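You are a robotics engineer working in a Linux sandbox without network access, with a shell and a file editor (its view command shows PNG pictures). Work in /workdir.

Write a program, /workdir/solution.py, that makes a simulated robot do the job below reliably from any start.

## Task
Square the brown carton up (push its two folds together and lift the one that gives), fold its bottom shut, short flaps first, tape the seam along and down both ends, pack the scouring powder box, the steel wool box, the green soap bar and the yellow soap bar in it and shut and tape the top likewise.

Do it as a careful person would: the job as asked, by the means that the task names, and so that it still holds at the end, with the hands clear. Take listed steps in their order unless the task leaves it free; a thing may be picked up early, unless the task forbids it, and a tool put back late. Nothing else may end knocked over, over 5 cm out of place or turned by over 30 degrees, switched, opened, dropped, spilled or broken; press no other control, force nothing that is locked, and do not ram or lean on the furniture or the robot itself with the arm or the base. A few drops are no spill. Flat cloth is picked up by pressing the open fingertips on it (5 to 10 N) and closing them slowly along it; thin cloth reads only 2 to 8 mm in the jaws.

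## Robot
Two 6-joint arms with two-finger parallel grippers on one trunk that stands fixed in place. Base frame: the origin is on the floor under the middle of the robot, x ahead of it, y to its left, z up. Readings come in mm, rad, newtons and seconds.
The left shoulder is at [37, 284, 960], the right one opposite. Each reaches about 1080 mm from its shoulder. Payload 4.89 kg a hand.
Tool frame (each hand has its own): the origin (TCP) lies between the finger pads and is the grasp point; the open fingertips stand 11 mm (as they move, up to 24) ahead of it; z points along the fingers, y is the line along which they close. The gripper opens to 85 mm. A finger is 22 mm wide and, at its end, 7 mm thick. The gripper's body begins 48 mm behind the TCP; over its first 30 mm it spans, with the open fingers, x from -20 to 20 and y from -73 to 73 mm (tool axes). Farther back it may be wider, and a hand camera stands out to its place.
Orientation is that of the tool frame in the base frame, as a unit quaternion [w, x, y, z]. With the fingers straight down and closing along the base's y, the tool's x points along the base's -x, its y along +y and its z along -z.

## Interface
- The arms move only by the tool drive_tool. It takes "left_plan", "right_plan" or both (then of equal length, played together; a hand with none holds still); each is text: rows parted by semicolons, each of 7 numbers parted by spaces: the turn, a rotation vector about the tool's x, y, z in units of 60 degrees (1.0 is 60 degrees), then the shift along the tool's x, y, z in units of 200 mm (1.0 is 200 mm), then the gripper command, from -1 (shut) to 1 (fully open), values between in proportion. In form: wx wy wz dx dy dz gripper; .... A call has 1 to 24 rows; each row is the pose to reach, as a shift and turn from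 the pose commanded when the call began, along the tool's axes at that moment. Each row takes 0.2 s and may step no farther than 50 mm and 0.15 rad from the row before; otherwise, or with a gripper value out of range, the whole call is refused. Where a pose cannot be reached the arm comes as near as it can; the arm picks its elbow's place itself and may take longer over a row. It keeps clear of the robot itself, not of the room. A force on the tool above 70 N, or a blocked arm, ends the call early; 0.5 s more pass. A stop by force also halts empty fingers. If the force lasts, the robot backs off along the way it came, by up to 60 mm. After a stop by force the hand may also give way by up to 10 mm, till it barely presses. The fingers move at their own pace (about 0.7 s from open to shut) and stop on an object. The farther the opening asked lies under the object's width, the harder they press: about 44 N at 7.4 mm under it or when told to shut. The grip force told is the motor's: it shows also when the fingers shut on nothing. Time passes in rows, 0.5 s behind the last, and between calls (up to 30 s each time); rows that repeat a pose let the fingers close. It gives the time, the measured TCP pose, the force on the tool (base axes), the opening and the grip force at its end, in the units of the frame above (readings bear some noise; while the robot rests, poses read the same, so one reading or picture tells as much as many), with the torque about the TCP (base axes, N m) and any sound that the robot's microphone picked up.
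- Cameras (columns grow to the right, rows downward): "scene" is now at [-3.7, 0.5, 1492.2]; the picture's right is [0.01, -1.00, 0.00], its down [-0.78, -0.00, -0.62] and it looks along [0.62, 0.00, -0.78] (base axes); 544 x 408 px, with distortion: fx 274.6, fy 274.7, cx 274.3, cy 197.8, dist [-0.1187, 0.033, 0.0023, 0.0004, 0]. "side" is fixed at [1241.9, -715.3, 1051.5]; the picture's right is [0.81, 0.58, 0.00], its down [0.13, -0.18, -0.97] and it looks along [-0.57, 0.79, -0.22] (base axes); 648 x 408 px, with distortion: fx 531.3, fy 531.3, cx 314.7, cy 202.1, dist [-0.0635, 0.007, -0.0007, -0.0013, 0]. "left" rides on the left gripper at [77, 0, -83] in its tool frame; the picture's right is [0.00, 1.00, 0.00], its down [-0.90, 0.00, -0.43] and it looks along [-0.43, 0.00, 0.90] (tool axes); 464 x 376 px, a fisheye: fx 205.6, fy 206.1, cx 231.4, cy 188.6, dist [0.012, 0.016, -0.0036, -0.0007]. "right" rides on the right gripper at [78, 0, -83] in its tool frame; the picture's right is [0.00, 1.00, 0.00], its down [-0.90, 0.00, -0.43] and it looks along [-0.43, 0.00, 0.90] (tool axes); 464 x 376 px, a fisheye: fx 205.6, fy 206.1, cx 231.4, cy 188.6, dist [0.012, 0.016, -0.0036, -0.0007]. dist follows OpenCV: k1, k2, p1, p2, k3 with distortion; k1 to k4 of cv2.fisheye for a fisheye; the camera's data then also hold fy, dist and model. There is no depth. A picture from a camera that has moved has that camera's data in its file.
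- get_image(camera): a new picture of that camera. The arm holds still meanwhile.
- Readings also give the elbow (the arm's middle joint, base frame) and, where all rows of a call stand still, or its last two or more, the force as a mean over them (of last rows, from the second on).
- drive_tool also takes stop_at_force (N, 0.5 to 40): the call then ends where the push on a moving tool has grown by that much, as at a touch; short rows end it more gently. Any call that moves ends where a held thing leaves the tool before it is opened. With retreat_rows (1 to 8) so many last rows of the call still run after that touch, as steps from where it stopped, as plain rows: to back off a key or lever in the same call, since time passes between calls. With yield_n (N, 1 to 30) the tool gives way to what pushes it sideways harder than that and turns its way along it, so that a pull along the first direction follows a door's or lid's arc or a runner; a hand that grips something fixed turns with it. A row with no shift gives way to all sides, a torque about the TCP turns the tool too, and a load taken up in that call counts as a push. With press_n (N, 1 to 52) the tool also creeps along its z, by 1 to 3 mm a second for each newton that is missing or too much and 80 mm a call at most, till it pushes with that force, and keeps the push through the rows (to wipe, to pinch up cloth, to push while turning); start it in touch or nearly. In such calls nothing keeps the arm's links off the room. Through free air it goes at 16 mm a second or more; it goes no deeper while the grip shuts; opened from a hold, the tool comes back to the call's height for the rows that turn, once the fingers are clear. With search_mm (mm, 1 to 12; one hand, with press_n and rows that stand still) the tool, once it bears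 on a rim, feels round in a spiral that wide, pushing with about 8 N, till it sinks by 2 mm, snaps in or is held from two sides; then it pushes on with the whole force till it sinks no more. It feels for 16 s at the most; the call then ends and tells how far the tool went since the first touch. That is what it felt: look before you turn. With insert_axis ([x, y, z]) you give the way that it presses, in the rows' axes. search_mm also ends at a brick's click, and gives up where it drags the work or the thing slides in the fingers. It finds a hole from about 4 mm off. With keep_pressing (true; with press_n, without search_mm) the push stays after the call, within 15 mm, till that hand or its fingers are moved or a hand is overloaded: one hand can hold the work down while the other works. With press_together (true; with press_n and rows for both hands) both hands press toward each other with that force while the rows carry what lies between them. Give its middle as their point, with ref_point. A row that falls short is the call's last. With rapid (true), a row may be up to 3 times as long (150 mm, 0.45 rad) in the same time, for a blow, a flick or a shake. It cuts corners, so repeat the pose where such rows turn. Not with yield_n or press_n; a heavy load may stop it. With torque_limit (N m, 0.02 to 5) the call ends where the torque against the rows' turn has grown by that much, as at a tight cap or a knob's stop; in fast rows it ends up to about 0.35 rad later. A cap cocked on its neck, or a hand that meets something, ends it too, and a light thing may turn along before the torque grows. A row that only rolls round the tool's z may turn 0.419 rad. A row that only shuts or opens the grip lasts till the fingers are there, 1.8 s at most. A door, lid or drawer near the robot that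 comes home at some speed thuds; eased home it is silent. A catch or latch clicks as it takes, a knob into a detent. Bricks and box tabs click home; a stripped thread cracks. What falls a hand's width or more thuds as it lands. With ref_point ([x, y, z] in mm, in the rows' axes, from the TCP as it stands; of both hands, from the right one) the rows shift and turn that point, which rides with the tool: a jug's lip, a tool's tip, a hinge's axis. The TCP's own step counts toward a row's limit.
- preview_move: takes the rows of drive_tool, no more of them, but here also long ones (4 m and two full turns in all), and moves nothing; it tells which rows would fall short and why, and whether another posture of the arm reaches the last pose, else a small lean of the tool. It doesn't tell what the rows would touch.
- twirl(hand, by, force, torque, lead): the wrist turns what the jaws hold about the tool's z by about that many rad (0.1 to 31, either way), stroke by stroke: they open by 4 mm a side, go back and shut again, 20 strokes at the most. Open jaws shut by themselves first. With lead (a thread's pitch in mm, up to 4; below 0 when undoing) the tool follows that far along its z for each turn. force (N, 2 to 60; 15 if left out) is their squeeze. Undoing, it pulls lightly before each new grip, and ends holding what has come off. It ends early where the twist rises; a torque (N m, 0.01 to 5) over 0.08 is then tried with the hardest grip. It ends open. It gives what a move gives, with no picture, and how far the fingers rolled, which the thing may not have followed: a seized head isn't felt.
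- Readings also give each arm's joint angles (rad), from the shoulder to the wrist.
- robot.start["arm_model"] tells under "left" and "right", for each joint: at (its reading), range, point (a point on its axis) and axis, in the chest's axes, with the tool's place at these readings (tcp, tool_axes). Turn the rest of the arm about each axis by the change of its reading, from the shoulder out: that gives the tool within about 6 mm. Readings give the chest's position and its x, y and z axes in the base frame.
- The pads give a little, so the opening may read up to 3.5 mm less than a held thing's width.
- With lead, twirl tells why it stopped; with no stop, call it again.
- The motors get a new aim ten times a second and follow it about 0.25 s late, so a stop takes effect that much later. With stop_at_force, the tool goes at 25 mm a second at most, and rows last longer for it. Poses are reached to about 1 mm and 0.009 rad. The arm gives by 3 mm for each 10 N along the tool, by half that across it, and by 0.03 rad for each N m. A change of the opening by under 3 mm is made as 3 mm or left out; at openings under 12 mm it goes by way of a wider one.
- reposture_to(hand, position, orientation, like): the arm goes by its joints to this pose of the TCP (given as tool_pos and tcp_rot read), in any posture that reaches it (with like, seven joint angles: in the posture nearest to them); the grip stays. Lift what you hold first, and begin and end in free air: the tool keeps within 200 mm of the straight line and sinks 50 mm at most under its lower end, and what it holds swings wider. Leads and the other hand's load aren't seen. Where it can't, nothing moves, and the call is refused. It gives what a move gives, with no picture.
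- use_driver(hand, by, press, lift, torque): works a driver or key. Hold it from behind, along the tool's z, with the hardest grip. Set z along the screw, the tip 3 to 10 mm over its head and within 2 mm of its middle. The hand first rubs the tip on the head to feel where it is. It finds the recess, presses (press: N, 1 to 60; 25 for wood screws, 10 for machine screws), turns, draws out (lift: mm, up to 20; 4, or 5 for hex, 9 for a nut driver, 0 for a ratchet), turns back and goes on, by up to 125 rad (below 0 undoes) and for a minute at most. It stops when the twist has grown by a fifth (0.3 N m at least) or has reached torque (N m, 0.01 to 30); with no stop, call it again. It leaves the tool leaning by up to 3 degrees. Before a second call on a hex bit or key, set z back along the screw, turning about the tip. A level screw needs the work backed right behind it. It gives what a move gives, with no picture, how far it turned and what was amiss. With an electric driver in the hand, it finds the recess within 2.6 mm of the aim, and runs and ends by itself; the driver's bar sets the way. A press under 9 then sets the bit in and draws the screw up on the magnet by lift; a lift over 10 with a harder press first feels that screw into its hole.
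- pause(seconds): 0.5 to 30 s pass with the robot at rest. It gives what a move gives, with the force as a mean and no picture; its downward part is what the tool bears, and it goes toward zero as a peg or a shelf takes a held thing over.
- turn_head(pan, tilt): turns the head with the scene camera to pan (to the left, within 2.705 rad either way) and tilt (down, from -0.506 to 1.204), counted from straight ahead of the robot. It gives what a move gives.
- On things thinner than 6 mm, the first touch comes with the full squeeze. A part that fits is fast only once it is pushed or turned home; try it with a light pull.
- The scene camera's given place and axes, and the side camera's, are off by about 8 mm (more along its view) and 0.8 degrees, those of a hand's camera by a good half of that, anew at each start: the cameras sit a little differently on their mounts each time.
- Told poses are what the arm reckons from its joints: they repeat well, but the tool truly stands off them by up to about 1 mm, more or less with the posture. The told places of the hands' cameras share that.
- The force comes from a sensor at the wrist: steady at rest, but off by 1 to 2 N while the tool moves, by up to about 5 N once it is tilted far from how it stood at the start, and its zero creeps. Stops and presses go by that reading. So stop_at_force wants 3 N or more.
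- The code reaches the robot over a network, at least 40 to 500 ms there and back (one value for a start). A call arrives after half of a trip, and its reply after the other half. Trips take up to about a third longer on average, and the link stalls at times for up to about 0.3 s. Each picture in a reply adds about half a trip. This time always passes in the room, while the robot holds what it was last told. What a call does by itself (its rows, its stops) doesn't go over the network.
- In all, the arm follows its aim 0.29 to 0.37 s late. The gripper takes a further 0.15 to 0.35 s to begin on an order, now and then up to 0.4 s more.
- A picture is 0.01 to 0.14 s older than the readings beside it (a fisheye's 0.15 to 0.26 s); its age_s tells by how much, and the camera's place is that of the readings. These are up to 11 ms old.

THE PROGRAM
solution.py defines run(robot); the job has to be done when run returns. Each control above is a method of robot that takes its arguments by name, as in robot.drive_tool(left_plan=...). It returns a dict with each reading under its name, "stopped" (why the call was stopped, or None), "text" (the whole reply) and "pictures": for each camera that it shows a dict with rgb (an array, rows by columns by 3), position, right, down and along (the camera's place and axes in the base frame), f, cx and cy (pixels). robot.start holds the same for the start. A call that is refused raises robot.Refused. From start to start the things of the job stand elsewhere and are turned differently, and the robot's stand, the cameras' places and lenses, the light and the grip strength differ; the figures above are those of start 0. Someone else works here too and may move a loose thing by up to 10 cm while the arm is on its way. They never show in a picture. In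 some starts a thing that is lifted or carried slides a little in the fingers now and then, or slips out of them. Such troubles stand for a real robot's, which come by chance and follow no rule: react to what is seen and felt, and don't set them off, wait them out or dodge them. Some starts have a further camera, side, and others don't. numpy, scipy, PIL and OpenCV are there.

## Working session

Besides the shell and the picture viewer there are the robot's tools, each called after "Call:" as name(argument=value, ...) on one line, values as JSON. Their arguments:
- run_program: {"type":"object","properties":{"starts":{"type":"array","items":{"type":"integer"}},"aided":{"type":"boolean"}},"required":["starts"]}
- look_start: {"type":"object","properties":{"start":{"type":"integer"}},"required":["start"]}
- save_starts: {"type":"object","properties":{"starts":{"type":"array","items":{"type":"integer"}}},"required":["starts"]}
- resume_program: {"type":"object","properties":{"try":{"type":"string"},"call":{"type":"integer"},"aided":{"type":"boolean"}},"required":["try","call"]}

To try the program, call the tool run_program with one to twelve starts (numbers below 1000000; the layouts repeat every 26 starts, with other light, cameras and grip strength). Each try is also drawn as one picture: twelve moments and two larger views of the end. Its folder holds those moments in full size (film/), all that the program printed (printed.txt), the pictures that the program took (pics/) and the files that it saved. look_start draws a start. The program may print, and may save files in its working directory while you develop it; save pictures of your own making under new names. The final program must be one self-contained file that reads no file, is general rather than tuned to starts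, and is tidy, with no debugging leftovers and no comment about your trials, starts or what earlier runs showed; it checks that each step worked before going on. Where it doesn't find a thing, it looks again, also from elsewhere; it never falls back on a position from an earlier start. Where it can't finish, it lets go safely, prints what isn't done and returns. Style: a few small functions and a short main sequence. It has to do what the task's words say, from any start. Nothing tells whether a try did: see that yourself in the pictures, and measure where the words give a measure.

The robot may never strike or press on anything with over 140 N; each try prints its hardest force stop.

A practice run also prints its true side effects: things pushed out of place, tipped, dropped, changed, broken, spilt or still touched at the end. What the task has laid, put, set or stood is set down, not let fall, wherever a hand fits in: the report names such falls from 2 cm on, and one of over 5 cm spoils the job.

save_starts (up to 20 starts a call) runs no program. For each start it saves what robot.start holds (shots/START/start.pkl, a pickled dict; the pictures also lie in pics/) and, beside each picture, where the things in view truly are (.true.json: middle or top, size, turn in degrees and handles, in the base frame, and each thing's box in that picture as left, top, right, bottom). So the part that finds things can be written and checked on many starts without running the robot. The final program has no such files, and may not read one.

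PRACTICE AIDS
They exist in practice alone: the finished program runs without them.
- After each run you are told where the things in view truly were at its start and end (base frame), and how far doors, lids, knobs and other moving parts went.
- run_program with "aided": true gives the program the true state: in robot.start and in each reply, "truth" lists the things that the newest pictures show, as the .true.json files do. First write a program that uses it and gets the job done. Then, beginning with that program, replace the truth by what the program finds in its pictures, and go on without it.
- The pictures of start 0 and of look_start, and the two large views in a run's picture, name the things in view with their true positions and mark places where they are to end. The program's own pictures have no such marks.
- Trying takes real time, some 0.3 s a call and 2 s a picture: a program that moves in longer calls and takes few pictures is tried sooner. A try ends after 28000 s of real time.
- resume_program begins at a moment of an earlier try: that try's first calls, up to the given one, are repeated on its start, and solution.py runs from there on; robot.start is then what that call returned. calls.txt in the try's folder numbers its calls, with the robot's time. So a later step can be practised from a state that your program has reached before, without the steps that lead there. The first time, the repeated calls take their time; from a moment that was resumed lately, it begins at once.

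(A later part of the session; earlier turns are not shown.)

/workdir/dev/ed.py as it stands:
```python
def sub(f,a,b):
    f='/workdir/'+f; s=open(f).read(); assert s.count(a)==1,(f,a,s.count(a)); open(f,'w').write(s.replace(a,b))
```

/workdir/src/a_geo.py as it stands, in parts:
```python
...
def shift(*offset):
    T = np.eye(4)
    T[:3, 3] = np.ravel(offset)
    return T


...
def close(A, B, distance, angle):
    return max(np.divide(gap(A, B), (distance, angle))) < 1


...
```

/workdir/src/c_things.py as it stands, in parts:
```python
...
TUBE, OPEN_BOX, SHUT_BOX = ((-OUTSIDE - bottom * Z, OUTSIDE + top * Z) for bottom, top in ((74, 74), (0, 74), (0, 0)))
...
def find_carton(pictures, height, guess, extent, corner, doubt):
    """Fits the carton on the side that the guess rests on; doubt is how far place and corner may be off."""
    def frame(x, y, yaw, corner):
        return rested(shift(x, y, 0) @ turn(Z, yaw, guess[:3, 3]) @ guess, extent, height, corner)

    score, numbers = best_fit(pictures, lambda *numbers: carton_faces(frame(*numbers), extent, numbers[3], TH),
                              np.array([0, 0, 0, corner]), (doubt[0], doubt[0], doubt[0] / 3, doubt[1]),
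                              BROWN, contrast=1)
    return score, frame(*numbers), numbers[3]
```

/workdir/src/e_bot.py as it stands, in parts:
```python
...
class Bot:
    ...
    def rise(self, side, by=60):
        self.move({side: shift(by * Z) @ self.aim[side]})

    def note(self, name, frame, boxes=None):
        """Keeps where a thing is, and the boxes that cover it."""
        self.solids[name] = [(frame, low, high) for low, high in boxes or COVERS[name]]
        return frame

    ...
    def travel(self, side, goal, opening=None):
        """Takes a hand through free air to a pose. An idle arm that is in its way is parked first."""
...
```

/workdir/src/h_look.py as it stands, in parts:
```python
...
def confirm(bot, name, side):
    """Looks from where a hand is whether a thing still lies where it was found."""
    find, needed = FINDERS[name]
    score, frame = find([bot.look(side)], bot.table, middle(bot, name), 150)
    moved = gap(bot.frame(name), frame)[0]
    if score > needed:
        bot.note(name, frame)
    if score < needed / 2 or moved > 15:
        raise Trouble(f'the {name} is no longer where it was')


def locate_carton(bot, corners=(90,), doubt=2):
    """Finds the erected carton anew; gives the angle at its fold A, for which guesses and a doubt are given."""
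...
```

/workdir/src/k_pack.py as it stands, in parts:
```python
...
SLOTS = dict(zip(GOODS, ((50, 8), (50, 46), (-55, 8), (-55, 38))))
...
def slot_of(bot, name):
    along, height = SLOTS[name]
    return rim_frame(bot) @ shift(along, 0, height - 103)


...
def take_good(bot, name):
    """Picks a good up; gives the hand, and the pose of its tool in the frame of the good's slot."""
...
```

```bash
cd /workdir && cat src/k_pack.py src/z_main.py; cat mk.py; cat dev/main.py
```

```text
# ---------------------------------------------------------------- packing

# The goods go in two stacks on the carton's middle line: distance along it, and height over the table.
SLOTS = dict(zip(GOODS, ((50, 8), (50, 46), (-55, 8), (-55, 38))))
WALLS = ([((x, -95, -103), (x + 4, 95, 76)) for x in (-114, 110)]
         + [((-114, y, -103), (114, y + 4, 76)) for y in (-99, 95)])


def slot_of(bot, name):
    along, height = SLOTS[name]
    return rim_frame(bot) @ shift(along, 0, height - 103)


def best_grasp(bot, name, sides):
    """The hand and the grasp for a good, and whether it goes into its slot turned round."""
    options = list(itertools.product(range(-18, 19, 6), range(-35, 36, 5), (0, 180), (0, 180)))
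    grasps = np.array([turn(Z, flip) @ shift(along, 0, 10) @ pressing((0, 0, 0), X, lean, 55)[0]
                       for along, lean, flip, _ in options])
    turns = np.array([turn(Z, option[3]) for option in options])
    stations = ([(shift(up * Z) @ bot.frame(name), 'walls') for up in (0, 70)]
                + [(shift(up * Z) @ slot_of(bot, name) @ turns, 'carton') for up in (0, 100, 200)])
    bot.note('walls', rim_frame(bot), WALLS)
    margins = [least([ease(bot, side, frame @ grasps, 65, [name, left_out]) for frame, left_out in stations])
               for side in sides]
    del bot.solids['walls']
    merits = np.minimum(margins, 12) + np.divide(margins, 4) - abs(np.array(options)) @ (0.15, 0.05, 0, 0)
    hand, best = divmod(merits.argmax(), len(options))
    log('   grasp', sides[hand], options[best], '%.0f' % margins[hand][best])
    return sides[hand], grasps[best], turns[best]


def take_good(bot, name):
    """Picks a good up; gives the hand, and the pose of its tool in the frame of the good's slot."""
    length, width, height = GOODS[name][1]
    locate(bot, [name], 300)
    side, grasp, _ = best_grasp(bot, name, (L, R))
    take_stances(bot, bot.frame(name), {side: (grasp, width + 20)}, up=70)
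    confirm(bot, name, side)
    side, grasp, turned = best_grasp(bot, name, [side])
    take_stances(bot, bot.frame(name), {side: (grasp, width + 20)}, up=45)
    spheres = np.c_[at(inv(grasp), [(x * (length / 2 - 22), 0, height / 2) for x in (-1, 1)]), [35, 35]]
    take(bot, side, name, grasp, width, 2.5, spheres)
    return side, turned @ grasp


def lower_good(bot, side, name, grasp):
    """Lowers a good into its slot, a little farther along where it meets an edge; gives where it came to rest."""
    slot = slot_of(bot, name)
    for outward in (0, 7, -7, 14):
        place = slot @ shift(np.sign(SLOTS[name][0]) * outward * X)
        bot.move({side: shift(((bot.aim[side] - place @ grasp)[2, 3] + 5) * Z) @ place @ grasp})
        bot.move({side: shift(-15 * Z) @ place @ grasp}, stop_at_force=4)
        log('   set at %.1f' % (bot.aim[side] - place @ grasp)[2, 3])
        if close(bot.aim[side], place @ grasp, 12, 10):
            return place
        bot.rise(side, 5)
    raise Trouble(f'the {name} does not go down into the carton')


def pack(bot, name):
    side, grasp = take_good(bot, name)
    over = shift((205 - SLOTS[name][1]) * Z)
    bot.travel(side, over @ slot_of(bot, name) @ grasp)
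    locate_carton(bot)
    bot.park(OTHER[side])
    slot = lower_good(bot, side, name, grasp)
    del bot.loads[side]
    bot.note(name, slot)
    bot.grip(side, bot.width(side) + 10)
    bot.move({side: over @ slot @ grasp}, pace=25)
    bot.idle.add(side)
    score = find_good(name, [bot.look(side)], slot[2, 3] - TRAY_FLOOR, slot[:3, 3], 30)[0]
    log('   packed %.2f' % score)
    if score < 0.25:
        raise Trouble(f'the {name} does not lie in the carton')


def return_gun(bot):
    """Slides the tape gun back to where it lay at first."""
    locate(bot, ['gun'], 300)
    for _ in range(3):
        distance, angle = gap(bot.frame('gun'), bot.gun_home)
        log('   gun from home %.0f %.0f' % (distance, angle))
        if distance < 35 and angle < 20:
            return
        goal = between(bot.gun_home, bot.frame('gun'), min(20 / distance, 10 / (angle + 1)))
        slide(bot, 'gun', goal, GUN_TOUCHES, 300)
    raise Trouble('the tape gun is not back in its place')


# ---------------------------------------------------------------- the job

STEPS = [('look round', survey),
         ('lay the flat carton ready', lay_carton_ready),
         ('draw the tape gun nearer', bring_gun_in_reach),
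         ('square the carton up', square_carton),
         ('turn its bottom up', stand_carton, UPSIDE_DOWN, 177),
         ('bring the tape gun in reach', bring_gun_in_reach),
         ('fold the bottom flaps', fold_flaps),
         ('shut the bottom', shut_flaps, OPEN_BOX),
         ('tape the bottom', tape_seam),
         ('put the tape gun down', put_back, R),
         ('turn the carton upright', stand_carton, np.eye(4), 103),
         *[('pack the ' + name, pack, name) for name in GOODS],
         ('bring the tape gun in reach again', bring_gun_in_reach),
         ('fold the top flaps', fold_flaps),
         ('shut the top', shut_flaps, SHUT_BOX),
         ('tape the top', tape_seam),
         ('put the tape gun down again', put_back, R),
         ('slide the tape gun back', return_gun),
         ('clear the hands', Bot.park, L, R)]


def withdraw(bot):
    """Draws the hands back from their work, except one that holds flaps down."""
    for side in {L, R} - bot.idle - bot.holding_down:
        with contextlib.suppress(Trouble):
            if side not in bot.loads:
                bot.grip(side, np.clip(bot.width(side) + 8, 40, 85))
            bot.back_off(side, by=25)
            bot.rise(side, max(0, bot.table + 230 - bot.aim[side][2, 3]))
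        bot.idle.add(side)
    for side in list(bot.loads):
        put_back(bot, side)


def perform(bot, step, *arguments):
    """Does a step, and tries it again where it does not work."""
    for bot.failures in range(4):
        try:
            return step(bot, *arguments)
        except Trouble as trouble:
            log('   RETRY', bot.robot.n, step.__name__, trouble, loud=True)
            if bot.failures == 3:
                raise
            withdraw(bot)


def let_go(bot):
    bot.holding_down.clear()
    with contextlib.suppress(Trouble):
        withdraw(bot)
        bot.park(L, R)


def run(robot):
    bot = Bot(robot)
    for done, (_, *step) in enumerate(STEPS):
        try:
            perform(bot, *step)
        except Trouble as trouble:
            let_go(bot)
            print(f'Stopped, since {trouble}. Not done:', '; '.join(name for name, *_ in STEPS[done:]))
            return
    print('The carton is packed and taped shut.')
#!/usr/bin/env python3
# usage: mk.py [-v] [last] [run first]
import sys,glob,base64,pickle,py_compile
a=[x for x in sys.argv[1:] if x!='-v']; last=int(a[0]) if a else 99; st=''; first=0
if len(a)>1:
    d=sorted(glob.glob(f'/workdir/runs/{a[1]}*'))[0]; first=int(a[2]); b=open(f'{d}/state_{first}.pkl','rb').read(); st=base64.b64encode(b).decode(); print('resume',d.split('/')[-1],'call',pickle.loads(b)['calls'])
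s=''.join(open(f).read() for f in sorted(glob.glob('/workdir/src/*.py'))+['/workdir/dev/dbg.py','/workdir/dev/main.py'])
open('/workdir/solution.py','w').write(s+f'FIRST,LAST,STATE={first},{last},{st!r}\nVERBOSE[0]={"-v" in sys.argv}\n'); py_compile.compile('/workdir/solution.py',doraise=True)
import base64, traceback
class NP(pickle.Pickler): pass
def xy(F): return '(%.0f %.0f %.1f)' % (F[0, 3], F[1, 3], yaw_of(F))
def true_carton():
    g = lambda n: TRUTH.get('brown carton' + n)
    f, b, l, r = (g(n) for n in ('', ' back wall', ' left wall', ' right wall'))
    cs = [np.add(p['centre'], q['centre']) / 2 for p, q in ((f, b), (l, r)) if p and q]
    return np.mean(cs, 0) if cs else None, (l or r or {}).get('now')
def angles():
    return ' '.join('%s=%.0f' % (''.join(w[:2] for w in n.split()[2:4]), t['now']) for n, t in sorted(TRUTH.items()) if 'now' in t and abs(t['now']) > 2 and 'flap' in n)
def log(*a, loud=False):
    msg = ' '.join(map(str, a)); SPY[0].log.write(msg + '\n'); SPY[0].log.flush()
    if loud or VERBOSE[0]: _print(msg)
SPY = [None]
def wrap_finder(name, f):
    def g(*a):
        sc, F = f(*a); e = ''
        t = TRUTH.get({'tray': 'blue tray', 'gun': 'red tape gun', 'flat carton': 'brown carton'}.get(name, name))
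        if t:
            D = inv(level(*t['centre'], t['yaw']) @ shift(-110 * (name == 'flat carton'), 0, 0)) @ F
            e = 'e(%.0f %.0f %.1f)' % (D[0, 3], D[1, 3], (yaw_of(D) + 45) % 90 - 45)
        log('   find', name, '%.2f' % sc, xy(F), e); return sc, F
    return g
for _n in FINDERS: FINDERS[_n] = (wrap_finder(_n, FINDERS[_n][0]),) + FINDERS[_n][1:]
_fc = find_carton
def find_carton(*a):
    r = _fc(*a); c, an = true_carton()
    if r[0] < BEST.get(SPY[0].n, -1) + 0.005: return r
    BEST[SPY[0].n] = r[0]
    pickle.dump(([(p.data, p.eye) for p in a[0]], a[1:], r, dict(TRUTH)), open('carton_%03d.pkl' % SPY[0].n, 'wb'))
    log('   carton %.2f' % r[0], r[1][:3, 3].round(), 'corner %.1f' % r[2], an, 'e', None if c is None else (r[1][:3, 3] - c).round(), angles()); return r
BEST = {}
def frozen(bot): return {**{a: b for a, b in bot.__dict__.items() if a not in ('robot', 'reply')}, 'loads': {a: tuple(b) for a, b in bot.loads.items()}}
def run(robot):
    bot = Bot(Spy(robot)); SPY[0] = bot.robot
    if STATE: bot.__dict__.update(pickle.loads(base64.b64decode(STATE))); bot.robot.n = bot.calls; bot.loads = {a: Load(*b) for a, b in bot.loads.items()}
    for k, (name, step, *arguments) in enumerate(STEPS):
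        if k < FIRST: continue
        bot.calls = bot.robot.n
        pickle.dump(frozen(bot), open('state_%d.pkl' % k, 'wb'))
        log('STEP', k, name, 'call', bot.calls, 't=%.0f' % bot.reply['time'])
        if k > LAST: return
        try: PERFORM(bot, step, *arguments)
        except Trouble as t:
            log('FAILED step', k, name, 'call', bot.robot.n, t, traceback.format_exc().splitlines()[-5].strip()[:100], loud=True); return
    log('ALL DONE t=%.0f' % bot.reply['time'], loud=True)
    bot.calls = bot.robot.n
    pickle.dump(frozen(bot), open('state_%d.pkl' % len(STEPS), 'wb'))
PERFORM = globals().get('perform') or (lambda bot, step, *a: step(bot, *a))
```

```bash
cd /workdir && cat dev/dbg.py dev/ed.py dev/s.sh dev/l.sh; dev/l.sh 055_start6 "STEP 20" 220 | head -70
```

```text
# ---- development aids (not part of the final program)
import pickle, time
np.set_printoptions(precision=1, suppress=True, linewidth=200)
TRUTH = {}
VERBOSE = [True]
class Spy:
    def __init__(self, robot):
        self.r = robot; self.start = robot.start; self.Refused = robot.Refused; self.n = 0; self.log = open('log.txt', 'w'); self.note(robot.start)
    def note(self, r):
        if 'pictures' not in r or not r['pictures']: TRUTH.clear()
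        for t in r.get('truth') or []: TRUTH[t['name']] = t
    def __getattr__(self, name):
        def call(**k):
            r = getattr(self.r, name)(**k); self.n += 1; self.note(r)
            if name == 'get_image':
                pickle.dump({a: b for a, b in r.items()}, open('look_%03d_%s.pkl' % (self.n, k['camera']), 'wb'))
                self.log.write('#%d look %s\n' % (self.n, k['camera']))
            if name == 'drive_tool':
                msg = '#%d t=%.0f' % (self.n, r['time'])
                for s in ('left', 'right'):
                    if s + '_plan' in k or np.linalg.norm(r[s + '_wrist_force']) > 5:
                        msg += ' | %s%s %s F%s w%.0f%s' % (s[0], k.get(s + '_plan', '').count(';') + 1 if s + '_plan' in k else '-', np.round(r[s + '_tool_pos']).astype(int), np.array(r[s + '_wrist_force']), r[s + '_gripper_width'], 'g%.0f' % r[s + '_gripper_force'] if r[s + '_gripper_force'] > 3 else '')
                st = r['stopped'] or ''
                msg += ' ' + ('touch' if 'was asked' in st else st[:90]) + ' ' + r.get('heard', '') + ''.join(' %s: %s' % (a[:25], str(b)[:150]) for a, b in r.items() if 'out of reach' in a)
                self.log.write(msg + '\n')
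                if VERBOSE[0]: _print(msg)
            self.log.flush()
            return r
        return call
_print = print
def state(bot, cams=('side',), show=('brown carton',)):
    TRUTH.clear()
    for c in cams: bot.robot.get_image(camera=c)
    out = []
    for n, t in sorted(TRUTH.items()):
        if 'now' in t and abs(t['now']) > 0.5: out.append('%s=%.0f' % (''.join(w[:2] for w in n.split()[2:4]), t['now']))
        elif n in show: out.append('%s %s y%s t%s' % (n[-10:], t['centre'], t['yaw'], t['tilt']))
    print('   STATE', ' '.join(out))
def floor(bot, z):
    bot.table = z; bot.solids['table'] = [(shift(0, 0, z), (200, -2000, -500), (2000, 2000, 0))]
def heading(az, tilt): return np.array([sind(tilt) * cosd(az), sind(tilt) * sind(az), -cosd(tilt)])

def sub(f,a,b):
    f='/workdir/'+f; s=open(f).read(); assert s.count(a)==1,(f,a,s.count(a)); open(f,'w').write(s.replace(a,b))
#!/bin/bash
# s.sh run : summary of a log
dev/l.sh $1 "${2:-.}" 200 | grep -v "^#" | sed -e 's/ \(babo\|frbo\|lebo\|ribo\|bato\)=.*//' -e 's/^STEP \([0-9]*\) .* call/\nS\1/' -e 's/ find \(....\)[a-z ]* \([0-9.]*\) ([^)]*)/ \1 \2/' -e 's/ carton \([0-9.]*\) \[[^]]*\] corner/ C\1/' -e 's/\. / /g; s/\.\]/]/g; s/rip/r/g' | tr '\n' '~' | sed -e 's/~~/\n/g' -e 's/ *~/;/g'; echo
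#!/bin/bash
# l.sh run [from-pattern] : compact log
f=$(ls -d /workdir/runs/$1* | head -1)/log.txt
awk "/${2:-.}/{p=1} p" $f | grep -v " look " | sed -e 's/  */ /g' -e 's/\[ /[/g' -e 's/stopped in row.*held thing left.*/LEFT/' | sed -e 's/| l- \[[^]]*\] F\[[^ ]* [^ ]* \([^]]*\)\] w[0-9g]*/L\1/' | cut -c1-${3:-230}
STEP 20 slide the tape gun back call 436 t=1252
#437 t=1257 | r20 [933 -100 954] F[-1.2 1. 1.5] w85 
 find gun 0.79 (996 -123 59.8) e(-1 3 0.8)
 gun from home 175 22
#439 t=1262 | r16 [469 -418 1090] F[-1. 1.4 2. ] w85 
#440 t=1268 | l22 [978 -65 834] F[-0.5 1.2 1.1] w38 
#441 t=1270 | l1 [978 -65 819] F[0.2 0.4 1.9] w38 touch 
#442 t=1271 | l1 [977 -65 819] F[-0.9 1.1 8.5] w38 
#443 t=1274 | l13 [1063 42 816] F[-1.4 -1.7 3.7] w38 
#444 t=1276 | l1 [1063 44 833] F[-0.3 -0.2 1.4] w38 
#445 t=1278 | l5 [938 -19 954] F[0. 0.1 0.9] w85 
 find gun 0.80 (1085 -31 55.4) e(0 2 -1.6)
 gun from home 47 26
#447 t=1281 | l5 [1059 23 832] F[0. 0. 1.6] w32 
#448 t=1283 | l1 [1059 22 818] F[0.5 -0.3 3.1] w32 touch 
#449 t=1284 | l1 [1059 22 818] F[-2.8 1.7 8.6] w32 
#450 t=1286 | l6 [1062 35 816] F[-0.8 -1. 5.2] w32 
#451 t=1287 | l1 [1062 36 832] F[-0.2 0.1 1.2] w32 
#452 t=1290 | l3 [998 71 933] F[0.1 0.4 1.3] w85 
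 find gun 0.74 (1094 -22 58.9) e(0 5 -1.1)
 gun from home 35 23
#454 t=1293 | l3 [1061 30 833] F[-0.6 0.3 1.8] w26 
#455 t=1295 | l1 [1060 30 818] F[0.6 -0.2 2.7] w26 touch 
#456 t=1296 | l1 [1060 30 818] F[-2.9 1. 9. ] w26 
#457 t=1298 | l5 [1059 37 816] F[-1.7 -1. 6.1] w26 
#458 t=1299 | l1 [1059 39 833] F[0.4 0.2 1.7] w26 
#459 t=1301 | l3 [1003 80 933] F[0.2 0.4 1. ] w85 
 find gun 0.74 (1100 -20 58.4) e(-0 4 -1.6)
 RETRY 460 return_gun the tape gun is not back in its place
#461 t=1304 | r3 [469 -418 1090] F[-0.4 1.6 2.4] w85 
#462 t=1305 | r1 [457 -425 1111] F[-0.2 2.1 1.9] w85 
#463 t=1306 | r1 [458 -425 1111] F[-0.5 2. 1.9] w85 
#464 t=1308 | l1 [1010 82 933] F[0. 0.3 1. ] w85 
 find gun 0.73 (1099 -20 58.3) e(-0 5 -1.7)
 gun from home 30 23
#466 t=1314 | l3 [1066 32 833] F[0.4 0.6 1.6] w26 
#467 t=1316 | l1 [1066 33 819] F[-0.4 0.6 2.5] w26 touch 
#468 t=1317 | l1 [1067 33 818] F[-3.2 1.3 9.3] w26 
#469 t=1319 | l5 [1062 39 815] F[-0.4 -1.3 4. ] w26 
#470 t=1320 | l1 [1062 40 832] F[0.6 -0.1 1.4] w26 
#471 t=1322 | l3 [1009 82 933] F[0.4 0.1 1. ] w85 
 find gun 0.74 (1105 -18 57.2) e(0 5 -1.8)
 gun from home 27 24
 RETRY 472 return_gun there is no free way for the left arm
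#473 t=1324 | l1 [1015 82 933] F[0. 0.4 0.9] w85 
 find gun 0.74 (1105 -18 57.4) e(0 5 -1.6)
 gun from home 27 24
 RETRY 474 return_gun there is no free way for the left arm
#475 t=1327 | l1 [1015 82 933] F[0.2 0.1 1. ] w85 
 find gun 0.74 (1104 -18 57.7) e(-0 6 -1.3)
 gun from home 27 24
 RETRY 476 return_gun there is no free way for the left arm
FAILED step 20 slide the tape gun back call 476 there is no free way for the left arm bot.travel(side, shift(up * Z) @ frame @ T, opening)
```

```bash
cd /workdir && cat > tmp/e.py <<'EOF'
import sys; sys.path.insert(0,'dev')
from ed import sub
sub('src/c_things.py',"numbers[3], TH),","numbers[3], 1.5),")
sub('src/h_look.py',"moved > 15","moved > 22")
sub('src/k_pack.py',"""    side, grasp = take_good(bot, name)
    over = shift((205 - SLOTS[name][1]) * Z)
    bot.travel(side, over @ slot_of(bot, name) @ grasp)
    locate_carton(bot)
""","""    locate_carton(bot)
    carton, over = bot.frame('carton'), shift((205 - SLOTS[name][1]) * Z)
    side, grasp = take_good(bot, name)
    bot.travel(side, over @ slot_of(bot, name) @ grasp)
    locate_carton(bot)
    if close(bot.frame('carton'), carton, 20, 6):  # it has not been moved, and was better seen with empty hands
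        bot.note('carton', carton, [OPEN_BOX])
""")
sub('src/k_pack.py',"bot.rise(side, 5)","bot.rise(side, 8)")
sub('src/k_pack.py',"distance < 35 and angle < 20","distance < 38 and angle < 25")
EOF
python3 tmp/e.py && ./mk.py
```

```text
(no output)
```

Call:
run_program(starts=[2,3,4,5,7,8], aided=true)

```text
start 2: the program crashed; ended at 6 s after 8 calls; force stops 0; side effects: none; picture: runs/056_start2/film.png
truly, at the start (base frame, mm): brown carton middle [691.0, 37.0, 739.0], turned 2.0 degrees; scouring powder box middle [392.0, 93.0, 760.0], turned -2.0 degrees; brown carton inside top [692.0, -8.0, 815.0], turned 2.0 degrees; steel wool box middle [492.0, 91.0, 759.0], turned 2.0 degrees; green soap bar middle [389.0, -31.0, 756.0], turned 1.0 degrees; yellow soap bar middle [489.0, -33.0, 756.0], turned -4.0 degrees; brown carton left top flap middle [653.0, 121.0, 745.0], turned to 0.0 degrees (shut 90.0, open 0.0); brown carton front top flap middle [688.0, 125.0, 739.0], turned to 0.0 degrees (shut 90.0, open 0.0); carton leaflet middle [842.0, 350.0, 869.0], turned 1.0 degrees; brown carton left wall middle [656.0, 36.0, 745.0], turned to 2.0 degrees (shut 90.0, open 0.0); checked towel middle [481.0, 416.0, 762.0], its own corners [[390.0, 456.0, 738.0], [490.0, 406.0, 738.0], [583.0, 374.0, 738.0], [454.0, 501.0, 738.0]], 23% lying open; brown carton back top flap middle [838.0, 130.0, 748.0], turned to 0.0 degrees (shut 90.0, open 0.0); brown carton left bottom flap middle [658.0, -49.0, 745.0], turned to 0.0 degrees (shut 90.0, open 0.0); blue tray middle [440.0, 30.0, 743.0], turned -1.0 degrees; brown carton back wall middle [841.0, 41.0, 748.0], turned to 178.0 degrees (shut 90.0, open 0.0); brown carton front bottom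 flap middle [693.0, -52.0, 739.0], turned to 0.0 degrees (shut 90.0, open 0.0)
truly, at the end (base frame, mm): brown carton middle [691.0, 37.0, 739.0], turned 2.0 degrees; scouring powder box middle [392.0, 93.0, 760.0], turned -2.0 degrees; brown carton inside top [692.0, -8.0, 815.0], turned 2.0 degrees; steel wool box middle [492.0, 91.0, 759.0], turned 2.0 degrees; green soap bar middle [389.0, -31.0, 756.0], turned 1.0 degrees; yellow soap bar middle [489.0, -33.0, 756.0], turned -4.0 degrees; checked towel middle [481.0, 416.0, 762.0], its own corners [[390.0, 456.0, 738.0], [490.0, 406.0, 738.0], [583.0, 374.0, 738.0], [454.0, 501.0, 738.0]], 23% lying open
truly, parts that move: brown carton left top flap turns from 90 (shut) to 0 (open) degrees: 0 at the start, 0 to 0 on the way, 0 at the end; brown carton front top flap turns from 90 (shut) to 0 (open) degrees: 0 at the start, 0 to 0 on the way, 0 at the end; brown carton left wall turns from 90 (shut) to 0 (open) degrees: 2 at the start, 2 to 2 on the way, 2 at the end; brown carton back top flap turns from 90 (shut) to 0 (open) degrees: 0 at the start, 0 to 0 on the way, 0 at the end; brown carton left bottom flap turns from 90 (shut) to 0 (open) degrees: 0 at the start, 0 to 0 on the way, 0 at the end; brown carton back wall turns from 90 (shut) to 0 (open) degrees: 178 at the start, 178 to 178 on the way, 178 at the end; brown carton front bottom flap turns from 90 (shut) to 0 (open) degrees: 0 at the start, 0 to 0 on the way, 0 at the end
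Traceback (most recent call last):
  File "solution.py", line 1707, in run
    try: PERFORM(bot, step, *arguments)
         ~~~~~~~^^^^^^^^^^^^^^^^^^^^^^^
  File "solution.py", line 1598, in perform
    return step(bot, *arguments)
  File "solution.py", line 1155, in survey
    map_table(bot, pictures)
    ~~~~~~~~~^^^^^^^^^^^^^^^
  File "solution.py", line 1144, in map_table
    bot.note(name, find(pictures[:1] if name == 'gun' else pictures, bot.table, *near)[1])
                   ~~~~^^^^^^^^^^^^^^^^^^^^^^^^^^^^^^^^^^^^^^^^^^^^^^^^^^^^^^^^^^^^^^^
  File "solution.py", line 1681, in g
    sc, F = f(*a); e = ''
            ~^^^^
  File "solution.py", line 411, in find_good
    score, frame = settle(pictures, box(size), height + TRAY_FLOOR, guess, (8, 8, 8), wrapper, contrast=0.7, pitch=4)
                   ~~~~~~^^^^^^^^^^^^^^^^^^^^^^^^^^^^^^^^^^^^^^^^^^^^^^^^^^^^^^^^^^^^^^^^^^^^^^^^^^^^^^^^^^^^^^^^^^^^
  File "solution.py", line 359, in settle
    score, (x, y, yaw) = best_fit(pictures, lambda x, y, yaw: [at(level(x, y, height, yaw), f) for f in faces],
                         ~~~~~~~~^^^^^^^^^^^^^^^^^^^^^^^^^^^^^^^^^^^^^^^^^^^^^^^^^^^^^^^^^^^^^^^^^^^^^^^^^^^^^^
  File "solution.py", line 346, in best_fit
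    guesses = guess + np.random.default_rng(1).standard_normal((5, len(guess))) * spread * 0.8
                                                                   ~~~^^^^^^^
TypeError: object of type 'NoneType' has no len()

start 3: the program crashed; ended at 6 s after 8 calls; force stops 0; side effects: none; picture: runs/056_start3/film.png
truly, at the start (base frame, mm): brown carton middle [759.0, -161.0, 734.0], turned -49.0 degrees; scouring powder box middle [602.0, 150.0, 755.0], turned -46.0 degrees; brown carton inside top [725.0, -190.0, 810.0], turned -49.0 degrees; steel wool box middle [672.0, 79.0, 754.0], turned -42.0 degrees; green soap bar middle [514.0, 62.0, 751.0], turned -43.0 degrees; yellow soap bar middle [585.0, -9.0, 751.0], turned -48.0 degrees; blue tray middle [593.0, 70.0, 738.0], turned -45.0 degrees; brown carton back bottom flap middle [790.0, -332.0, 743.0], turned to 0.0 degrees (shut 90.0, open 0.0); brown carton front bottom flap middle [692.0, -219.0, 734.0], turned to 0.0 degrees (shut 90.0, open 0.0); brown carton left bottom flap middle [671.0, -190.0, 740.0], turned to 0.0 degrees (shut 90.0, open 0.0); brown carton right bottom flap middle [816.0, -356.0, 736.0], turned to -0.0 degrees (shut 90.0, open 0.0); brown carton back wall middle [857.0, -274.0, 743.0], turned to 178.0 degrees (shut 90.0, open 0.0); brown carton left wall middle [736.0, -134.0, 740.0], turned to 2.0 degrees (shut 90.0, open 0.0); brown carton right wall middle [880.0, -301.0, 736.0], turned to 2.0 degrees (shut 90.0, open 0.0); checked towel middle [882.0, 279.0, 757.0], its own corners [[848.0, 372.0, 733.0], [881.0, 266.0, 733.0], [923.0, 177.0, 733.0], [924.0, 358.0, 733.0]], 23% lying open; brown carton left top flap middle [800.0, -79.0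, 740.0], turned to 0.0 degrees (shut 90.0, open 0.0)
truly, at the end (base frame, mm): brown carton middle [759.0, -161.0, 734.0], turned -49.0 degrees; scouring powder box middle [602.0, 150.0, 755.0], turned -46.0 degrees; brown carton inside top [725.0, -190.0, 810.0], turned -49.0 degrees; steel wool box middle [672.0, 79.0, 754.0], turned -42.0 degrees; green soap bar middle [514.0, 62.0, 751.0], turned -43.0 degrees; yellow soap bar middle [585.0, -9.0, 751.0], turned -48.0 degrees
truly, parts that move: brown carton back bottom flap turns from 90 (shut) to 0 (open) degrees: 0 at the start, 0 to 0 on the way, 0 at the end; brown carton front bottom flap turns from 90 (shut) to 0 (open) degrees: 0 at the start, 0 to 0 on the way, 0 at the end; brown carton left bottom flap turns from 90 (shut) to 0 (open) degrees: 0 at the start, 0 to 0 on the way, 0 at the end; brown carton right bottom flap turns from 90 (shut) to 0 (open) degrees: -0 at the start, -0 to -0 on the way, -0 at the end; brown carton back wall turns from 90 (shut) to 0 (open) degrees: 178 at the start, 178 to 178 on the way, 178 at the end; brown carton left wall turns from 90 (shut) to 0 (open) degrees: 2 at the start, 2 to 2 on the way, 2 at the end; brown carton right wall turns from 90 (shut) to 0 (open) degrees: 2 at the start, 2 to 2 on the way, 2 at the end; brown carton left top flap turns from 90 (shut) to 0 (open) degrees: 0 at the start, 0 to 0 on the way, 0 at the end
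Traceback (most recent call last):
  File "solution.py", line 1707, in run
    try: PERFORM(bot, step, *arguments)
         ~~~~~~~^^^^^^^^^^^^^^^^^^^^^^^
  File "solution.py", line 1598, in perform
    return step(bot, *arguments)
  File "solution.py", line 1155, in survey
    map_table(bot, pictures)
    ~~~~~~~~~^^^^^^^^^^^^^^^
  File "solution.py", line 1144, in map_table
    bot.note(name, find(pictures[:1] if name == 'gun' else pictures, bot.table, *near)[1])
                   ~~~~^^^^^^^^^^^^^^^^^^^^^^^^^^^^^^^^^^^^^^^^^^^^^^^^^^^^^^^^^^^^^^^
  File "solution.py", line 1681, in g
    sc, F = f(*a); e = ''
            ~^^^^
  File "solution.py", line 411, in find_good
    score, frame = settle(pictures, box(size), height + TRAY_FLOOR, guess, (8, 8, 8), wrapper, contrast=0.7, pitch=4)
                   ~~~~~~^^^^^^^^^^^^^^^^^^^^^^^^^^^^^^^^^^^^^^^^^^^^^^^^^^^^^^^^^^^^^^^^^^^^^^^^^^^^^^^^^^^^^^^^^^^^
  File "solution.py", line 359, in settle
    score, (x, y, yaw) = best_fit(pictures, lambda x, y, yaw: [at(level(x, y, height, yaw), f) for f in faces],
                         ~~~~~~~~^^^^^^^^^^^^^^^^^^^^^^^^^^^^^^^^^^^^^^^^^^^^^^^^^^^^^^^^^^^^^^^^^^^^^^^^^^^^^^
  File "solution.py", line 346, in best_fit
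    guesses = guess + np.random.default_rng(1).standard_normal((5, len(guess))) * spread * 0.8
                                                                   ~~~^^^^^^^
TypeError: object of type 'NoneType' has no len()

start 4: the program crashed; ended at 9 s after 8 calls; force stops 0; side effects: none; picture: runs/056_start4/film.png
truly, at the start (base frame, mm): brown carton middle [738.0, -69.0, 740.0], turned -30.0 degrees; scouring powder box middle [409.0, 50.0, 761.0], turned -11.0 degrees; brown carton inside top [715.0, -107.0, 817.0], turned -30.0 degrees; steel wool box middle [507.0, 32.0, 760.0], turned -7.0 degrees; green soap bar middle [386.0, -72.0, 757.0], turned -8.0 degrees; yellow soap bar middle [485.0, -90.0, 757.0], turned -13.0 degrees; blue tray middle [447.0, -20.0, 745.0], turned -10.0 degrees; checked towel middle [532.0, 352.0, 764.0], its own corners [[444.0, 398.0, 739.0], [540.0, 341.0, 739.0], [631.0, 303.0, 739.0], [511.0, 439.0, 739.0]], 23% lying open; brown carton left top flap middle [751.0, 23.0, 747.0], turned to 0.0 degrees (shut 90.0, open 0.0); brown carton left wall middle [708.0, -51.0, 747.0], turned to 2.0 degrees (shut 90.0, open 0.0); brown carton back bottom flap middle [822.0, -221.0, 749.0], turned to 0.0 degrees (shut 90.0, open 0.0); brown carton right bottom flap middle [854.0, -236.0, 743.0], turned to -0.0 degrees (shut 90.0, open 0.0); brown carton front bottom flap middle [693.0, -145.0, 740.0], turned to 0.0 degrees (shut 90.0, open 0.0); brown carton front top flap middle [783.0, 8.0, 740.0], turned to 0.0 degrees (shut 90.0, open 0.0); brown carton left bottom flap middle [665.0, -124.0, 747.0], turned to 0.0 degrees (shut 90.0, open 0.0); carton leaflet middle [903.0, 252.0, 871.0], turned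 0.0 degrees
truly, at the end (base frame, mm): brown carton middle [738.0, -69.0, 740.0], turned -30.0 degrees; scouring powder box middle [409.0, 50.0, 761.0], turned -11.0 degrees; brown carton inside top [715.0, -107.0, 817.0], turned -30.0 degrees; steel wool box middle [507.0, 32.0, 760.0], turned -7.0 degrees; green soap bar middle [386.0, -72.0, 757.0], turned -8.0 degrees; yellow soap bar middle [485.0, -90.0, 757.0], turned -13.0 degrees; checked towel middle [532.0, 352.0, 764.0], its own corners [[444.0, 398.0, 739.0], [540.0, 341.0, 739.0], [631.0, 303.0, 739.0], [511.0, 439.0, 739.0]], 23% lying open
truly, parts that move: brown carton left top flap turns from 90 (shut) to 0 (open) degrees: 0 at the start, 0 to 0 on the way, 0 at the end; brown carton left wall turns from 90 (shut) to 0 (open) degrees: 2 at the start, 2 to 2 on the way, 2 at the end; brown carton back bottom flap turns from 90 (shut) to 0 (open) degrees: 0 at the start, 0 to 0 on the way, 0 at the end; brown carton right bottom flap turns from 90 (shut) to 0 (open) degrees: -0 at the start, -0 to -0 on the way, -0 at the end; brown carton front bottom flap turns from 90 (shut) to 0 (open) degrees: 0 at the start, 0 to 0 on the way, 0 at the end; brown carton front top flap turns from 90 (shut) to 0 (open) degrees: 0 at the start, 0 to 0 on the way, 0 at the end; brown carton left bottom flap turns from 90 (shut) to 0 (open) degrees: 0 at the start, 0 to 0 on the way, 0 at the end
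Traceback (most recent call last):
  File "solution.py", line 1707, in run
    try: PERFORM(bot, step, *arguments)
         ~~~~~~~^^^^^^^^^^^^^^^^^^^^^^^
  File "solution.py", line 1598, in perform
    return step(bot, *arguments)
  File "solution.py", line 1155, in survey
    map_table(bot, pictures)
    ~~~~~~~~~^^^^^^^^^^^^^^^
  File "solution.py", line 1144, in map_table
    bot.note(name, find(pictures[:1] if name == 'gun' else pictures, bot.table, *near)[1])
                   ~~~~^^^^^^^^^^^^^^^^^^^^^^^^^^^^^^^^^^^^^^^^^^^^^^^^^^^^^^^^^^^^^^^
  File "solution.py", line 1681, in g
    sc, F = f(*a); e = ''
            ~^^^^
  File "solution.py", line 411, in find_good
    score, frame = settle(pictures, box(size), height + TRAY_FLOOR, guess, (8, 8, 8), wrapper, contrast=0.7, pitch=4)
                   ~~~~~~^^^^^^^^^^^^^^^^^^^^^^^^^^^^^^^^^^^^^^^^^^^^^^^^^^^^^^^^^^^^^^^^^^^^^^^^^^^^^^^^^^^^^^^^^^^^
  File "solution.py", line 359, in settle
    score, (x, y, yaw) = best_fit(pictures, lambda x, y, yaw: [at(level(x, y, height, yaw), f) for f in faces],
                         ~~~~~~~~^^^^^^^^^^^^^^^^^^^^^^^^^^^^^^^^^^^^^^^^^^^^^^^^^^^^^^^^^^^^^^^^^^^^^^^^^^^^^^
  File "solution.py", line 346, in best_fit
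    guesses = guess + np.random.default_rng(1).standard_normal((5, len(guess))) * spread * 0.8
                                                                   ~~~^^^^^^^
TypeError: object of type 'NoneType' has no len()

start 5: the program crashed; ended at 7 s after 8 calls; force stops 0; side effects: none; picture: runs/056_start5/film.png
truly, at the start (base frame, mm): brown carton middle [687.0, 32.0, 747.0], turned -10.0 degrees; scouring powder box middle [371.0, 113.0, 768.0], turned -3.0 degrees; brown carton inside top [680.0, -12.0, 823.0], turned -10.0 degrees; steel wool box middle [471.0, 110.0, 767.0], turned 1.0 degrees; green soap bar middle [367.0, -11.0, 764.0], turned 0.0 degrees; yellow soap bar middle [467.0, -14.0, 764.0], turned -5.0 degrees; checked towel middle [480.0, 414.0, 770.0], its own corners [[390.0, 456.0, 746.0], [488.0, 404.0, 746.0], [581.0, 370.0, 746.0], [455.0, 500.0, 746.0]], 23% lying open; brown carton left bottom flap middle [638.0, -46.0, 753.0], turned to 0.0 degrees (shut 90.0, open 0.0); brown carton left top flap middle [667.0, 121.0, 753.0], turned to 0.0 degrees (shut 90.0, open 0.0); brown carton front bottom flap middle [672.0, -56.0, 747.0], turned to 0.0 degrees (shut 90.0, open 0.0); brown carton front top flap middle [702.0, 119.0, 747.0], turned to 0.0 degrees (shut 90.0, open 0.0); brown carton left wall middle [652.0, 38.0, 753.0], turned to 2.0 degrees (shut 90.0, open 0.0); blue tray middle [419.0, 49.0, 751.0], turned -2.0 degrees; carton leaflet middle [849.0, 317.0, 877.0], turned 1.0 degrees; brown carton back bottom flap middle [820.0, -81.0, 756.0], turned to 0.0 degrees (shut 90.0, open 0.0); brown carton right bottom flap middle [855.0, -83.0, 749.0], turned to -0.0 degrees (shut 90.0, open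 0.0)
truly, at the end (base frame, mm): brown carton middle [687.0, 32.0, 747.0], turned -10.0 degrees; scouring powder box middle [371.0, 113.0, 768.0], turned -3.0 degrees; brown carton inside top [680.0, -12.0, 823.0], turned -10.0 degrees; steel wool box middle [471.0, 110.0, 767.0], turned 1.0 degrees; green soap bar middle [367.0, -11.0, 764.0], turned 0.0 degrees; yellow soap bar middle [467.0, -14.0, 764.0], turned -5.0 degrees; checked towel middle [480.0, 414.0, 770.0], its own corners [[390.0, 456.0, 746.0], [488.0, 404.0, 746.0], [581.0, 370.0, 746.0], [455.0, 500.0, 746.0]], 23% lying open; blue tray middle [419.0, 49.0, 751.0], turned -2.0 degrees
truly, parts that move: brown carton left bottom flap turns from 90 (shut) to 0 (open) degrees: 0 at the start, 0 to 0 on the way, 0 at the end; brown carton left top flap turns from 90 (shut) to 0 (open) degrees: 0 at the start, 0 to 0 on the way, 0 at the end; brown carton front bottom flap turns from 90 (shut) to 0 (open) degrees: 0 at the start, 0 to 0 on the way, 0 at the end; brown carton front top flap turns from 90 (shut) to 0 (open) degrees: 0 at the start, 0 to 0 on the way, 0 at the end; brown carton left wall turns from 90 (shut) to 0 (open) degrees: 2 at the start, 2 to 2 on the way, 2 at the end; brown carton back bottom flap turns from 90 (shut) to 0 (open) degrees: 0 at the start, 0 to 0 on the way, 0 at the end; brown carton right bottom flap turns from 90 (shut) to 0 (open) degrees: -0 at the start, -0 to -0 on the way, -0 at the end
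Traceback (most recent call last):
  File "solution.py", line 1707, in run
    try: PERFORM(bot, step, *arguments)
         ~~~~~~~^^^^^^^^^^^^^^^^^^^^^^^
  File "solution.py", line 1598, in perform
    return step(bot, *arguments)
  File "solution.py", line 1155, in survey
    map_table(bot, pictures)
    ~~~~~~~~~^^^^^^^^^^^^^^^
  File "solution.py", line 1144, in map_table
    bot.note(name, find(pictures[:1] if name == 'gun' else pictures, bot.table, *near)[1])
                   ~~~~^^^^^^^^^^^^^^^^^^^^^^^^^^^^^^^^^^^^^^^^^^^^^^^^^^^^^^^^^^^^^^^
  File "solution.py", line 1681, in g
    sc, F = f(*a); e = ''
            ~^^^^
  File "solution.py", line 411, in find_good
    score, frame = settle(pictures, box(size), height + TRAY_FLOOR, guess, (8, 8, 8), wrapper, contrast=0.7, pitch=4)
                   ~~~~~~^^^^^^^^^^^^^^^^^^^^^^^^^^^^^^^^^^^^^^^^^^^^^^^^^^^^^^^^^^^^^^^^^^^^^^^^^^^^^^^^^^^^^^^^^^^^
  File "solution.py", line 359, in settle
    score, (x, y, yaw) = best_fit(pictures, lambda x, y, yaw: [at(level(x, y, height, yaw), f) for f in faces],
                         ~~~~~~~~^^^^^^^^^^^^^^^^^^^^^^^^^^^^^^^^^^^^^^^^^^^^^^^^^^^^^^^^^^^^^^^^^^^^^^^^^^^^^^
  File "solution.py", line 346, in best_fit
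    guesses = guess + np.random.default_rng(1).standard_normal((5, len(guess))) * spread * 0.8
                                                                   ~~~^^^^^^^
TypeError: object of type 'NoneType' has no len()

start 7: the program crashed; ended at 6 s after 8 calls; force stops 0; side effects: none; picture: runs/056_start7/film.png
truly, at the start (base frame, mm): scouring powder box middle [373.0, 93.0, 772.0], turned -3.0 degrees; brown carton inside top [686.0, -102.0, 827.0], turned -6.0 degrees; steel wool box middle [473.0, 89.0, 771.0], turned 1.0 degrees; green soap bar middle [368.0, -31.0, 768.0], turned 0.0 degrees; yellow soap bar middle [468.0, -35.0, 768.0], turned -5.0 degrees; brown carton left bottom flap middle [647.0, -138.0, 757.0], turned to 0.0 degrees (shut 90.0, open 0.0); brown carton front bottom flap middle [682.0, -146.0, 750.0], turned to 0.0 degrees (shut 90.0, open 0.0); carton leaflet middle [847.0, 302.0, 881.0], turned -2.0 degrees; brown carton left top flap middle [665.0, 31.0, 757.0], turned to 0.0 degrees (shut 90.0, open 0.0); checked towel middle [499.0, 398.0, 774.0], its own corners [[410.0, 441.0, 750.0], [508.0, 388.0, 749.0], [600.0, 353.0, 750.0], [475.0, 484.0, 750.0]], 23% lying open; brown carton front top flap middle [700.0, 31.0, 750.0], turned to 0.0 degrees (shut 90.0, open 0.0); brown carton back bottom flap middle [831.0, -161.0, 760.0], turned to 0.0 degrees (shut 90.0, open 0.0); brown carton left wall middle [656.0, -53.0, 757.0], turned to 2.0 degrees (shut 90.0, open 0.0); brown carton right bottom flap middle [866.0, -161.0, 753.0], turned to -0.0 degrees (shut 90.0, open 0.0); blue tray middle [420.0, 29.0, 755.0], turned -2.0 degrees; brown carton back wall middle [840.0, -73.0, 760.0],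 turned to 178.0 degrees (shut 90.0, open 0.0)
truly, at the end (base frame, mm): brown carton middle [691.0, -57.0, 750.0], turned -6.0 degrees; scouring powder box middle [373.0, 93.0, 772.0], turned -3.0 degrees; brown carton inside top [686.0, -102.0, 827.0], turned -6.0 degrees; steel wool box middle [473.0, 89.0, 771.0], turned 1.0 degrees; green soap bar middle [368.0, -31.0, 768.0], turned 0.0 degrees; yellow soap bar middle [468.0, -35.0, 768.0], turned -5.0 degrees; checked towel middle [499.0, 398.0, 774.0], its own corners [[410.0, 441.0, 750.0], [508.0, 388.0, 749.0], [600.0, 353.0, 750.0], [475.0, 484.0, 750.0]], 23% lying open
truly, parts that move: brown carton left bottom flap turns from 90 (shut) to 0 (open) degrees: 0 at the start, 0 to 0 on the way, 0 at the end; brown carton front bottom flap turns from 90 (shut) to 0 (open) degrees: 0 at the start, 0 to 0 on the way, 0 at the end; brown carton left top flap turns from 90 (shut) to 0 (open) degrees: 0 at the start, 0 to 0 on the way, 0 at the end; brown carton front top flap turns from 90 (shut) to 0 (open) degrees: 0 at the start, 0 to 0 on the way, 0 at the end; brown carton back bottom flap turns from 90 (shut) to 0 (open) degrees: 0 at the start, 0 to 0 on the way, 0 at the end; brown carton left wall turns from 90 (shut) to 0 (open) degrees: 2 at the start, 2 to 2 on the way, 2 at the end; brown carton right bottom flap turns from 90 (shut) to 0 (open) degrees: -0 at the start, -0 to -0 on the way, -0 at the end; brown carton back wall turns from 90 (shut) to 0 (open) degrees: 178 at the start, 178 to 178 on the way, 178 at the end
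Traceback (most recent call last):
  File "solution.py", line 1707, in run
    try: PERFORM(bot, step, *arguments)
         ~~~~~~~^^^^^^^^^^^^^^^^^^^^^^^
  File "solution.py", line 1598, in perform
    return step(bot, *arguments)
  File "solution.py", line 1155, in survey
    map_table(bot, pictures)
    ~~~~~~~~~^^^^^^^^^^^^^^^
  File "solution.py", line 1144, in map_table
    bot.note(name, find(pictures[:1] if name == 'gun' else pictures, bot.table, *near)[1])
                   ~~~~^^^^^^^^^^^^^^^^^^^^^^^^^^^^^^^^^^^^^^^^^^^^^^^^^^^^^^^^^^^^^^^
  File "solution.py", line 1681, in g
    sc, F = f(*a); e = ''
            ~^^^^
  File "solution.py", line 411, in find_good
    score, frame = settle(pictures, box(size), height + TRAY_FLOOR, guess, (8, 8, 8), wrapper, contrast=0.7, pitch=4)
                   ~~~~~~^^^^^^^^^^^^^^^^^^^^^^^^^^^^^^^^^^^^^^^^^^^^^^^^^^^^^^^^^^^^^^^^^^^^^^^^^^^^^^^^^^^^^^^^^^^^
  File "solution.py", line 359, in settle
    score, (x, y, yaw) = best_fit(pictures, lambda x, y, yaw: [at(level(x, y, height, yaw), f) for f in faces],
                         ~~~~~~~~^^^^^^^^^^^^^^^^^^^^^^^^^^^^^^^^^^^^^^^^^^^^^^^^^^^^^^^^^^^^^^^^^^^^^^^^^^^^^^
  File "solution.py", line 346, in best_fit
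    guesses = guess + np.random.default_rng(1).standard_normal((5, len(guess))) * spread * 0.8
                                                                   ~~~^^^^^^^
TypeError: object of type 'NoneType' has no len()

start 8: the program crashed; ended at 7 s after 8 calls; force stops 0; side effects: none; picture: runs/056_start8/film.png
truly, at the start (base frame, mm): brown carton middle [707.0, 99.0, 738.0], turned -9.0 degrees; scouring powder box middle [354.0, 205.0, 759.0], turned 2.0 degrees; brown carton inside top [701.0, 54.0, 815.0], turned -9.0 degrees; steel wool box middle [454.0, 211.0, 758.0], turned 6.0 degrees; green soap bar middle [361.0, 82.0, 755.0], turned 5.0 degrees; yellow soap bar middle [461.0, 87.0, 755.0], turned 0.0 degrees; checked towel middle [439.0, 519.0, 762.0], its own corners [[345.0, 552.0, 737.0], [449.0, 509.0, 737.0], [544.0, 485.0, 737.0], [405.0, 601.0, 737.0]], 23% lying open; carton leaflet middle [817.0, 464.0, 869.0], turned 4.0 degrees; brown carton left bottom flap middle [660.0, 20.0, 745.0], turned to 0.0 degrees (shut 90.0, open 0.0); brown carton front bottom flap middle [694.0, 11.0, 738.0], turned to 0.0 degrees (shut 90.0, open 0.0); brown carton left top flap middle [685.0, 188.0, 745.0], turned to 0.0 degrees (shut 90.0, open 0.0); brown carton front top flap middle [721.0, 186.0, 738.0], turned to 0.0 degrees (shut 90.0, open 0.0); brown carton left wall middle [673.0, 104.0, 745.0], turned to 2.0 degrees (shut 90.0, open 0.0); brown carton back bottom flap middle [843.0, -11.0, 747.0], turned to 0.0 degrees (shut 90.0, open 0.0); blue tray middle [407.0, 146.0, 743.0], turned 3.0 degrees
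truly, at the end (base frame, mm): brown carton middle [707.0, 99.0, 738.0], turned -9.0 degrees; scouring powder box middle [354.0, 205.0, 759.0], turned 2.0 degrees; brown carton inside top [701.0, 54.0, 815.0], turned -9.0 degrees; steel wool box middle [454.0, 211.0, 758.0], turned 6.0 degrees; green soap bar middle [361.0, 82.0, 755.0], turned 5.0 degrees; yellow soap bar middle [461.0, 87.0, 755.0], turned 0.0 degrees; checked towel middle [439.0, 519.0, 762.0], its own corners [[345.0, 552.0, 737.0], [449.0, 509.0, 737.0], [544.0, 485.0, 737.0], [405.0, 601.0, 737.0]], 23% lying open; blue tray middle [407.0, 146.0, 743.0], turned 3.0 degrees; brown carton left top flap middle [685.0, 188.0, 745.0], turned to 0.0 degrees (shut 90.0, open 0.0)
truly, parts that move: brown carton left bottom flap turns from 90 (shut) to 0 (open) degrees: 0 at the start, 0 to 0 on the way, 0 at the end; brown carton front bottom flap turns from 90 (shut) to 0 (open) degrees: 0 at the start, 0 to 0 on the way, 0 at the end; brown carton left top flap turns from 90 (shut) to 0 (open) degrees: 0 at the start, 0 to 0 on the way, 0 at the end; brown carton front top flap turns from 90 (shut) to 0 (open) degrees: 0 at the start, 0 to 0 on the way, 0 at the end; brown carton left wall turns from 90 (shut) to 0 (open) degrees: 2 at the start, 2 to 2 on the way, 2 at the end; brown carton back bottom flap turns from 90 (shut) to 0 (open) degrees: 0 at the start, 0 to 0 on the way, 0 at the end
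Traceback (most recent call last):
  File "solution.py", line 1707, in run
    try: PERFORM(bot, step, *arguments)
         ~~~~~~~^^^^^^^^^^^^^^^^^^^^^^^
  File "solution.py", line 1598, in perform
    return step(bot, *arguments)
  File "solution.py", line 1155, in survey
    map_table(bot, pictures)
    ~~~~~~~~~^^^^^^^^^^^^^^^
  File "solution.py", line 1144, in map_table
    bot.note(name, find(pictures[:1] if name == 'gun' else pictures, bot.table, *near)[1])
                   ~~~~^^^^^^^^^^^^^^^^^^^^^^^^^^^^^^^^^^^^^^^^^^^^^^^^^^^^^^^^^^^^^^^
  File "solution.py", line 1681, in g
    sc, F = f(*a); e = ''
            ~^^^^
  File "solution.py", line 411, in find_good
    score, frame = settle(pictures, box(size), height + TRAY_FLOOR, guess, (8, 8, 8), wrapper, contrast=0.7, pitch=4)
                   ~~~~~~^^^^^^^^^^^^^^^^^^^^^^^^^^^^^^^^^^^^^^^^^^^^^^^^^^^^^^^^^^^^^^^^^^^^^^^^^^^^^^^^^^^^^^^^^^^^
  File "solution.py", line 359, in settle
    score, (x, y, yaw) = best_fit(pictures, lambda x, y, yaw: [at(level(x, y, height, yaw), f) for f in faces],
                         ~~~~~~~~^^^^^^^^^^^^^^^^^^^^^^^^^^^^^^^^^^^^^^^^^^^^^^^^^^^^^^^^^^^^^^^^^^^^^^^^^^^^^^
  File "solution.py", line 346, in best_fit
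    guesses = guess + np.random.default_rng(1).standard_normal((5, len(guess))) * spread * 0.8
                                                                   ~~~^^^^^^^
TypeError: object of type 'NoneType' has no len()
```

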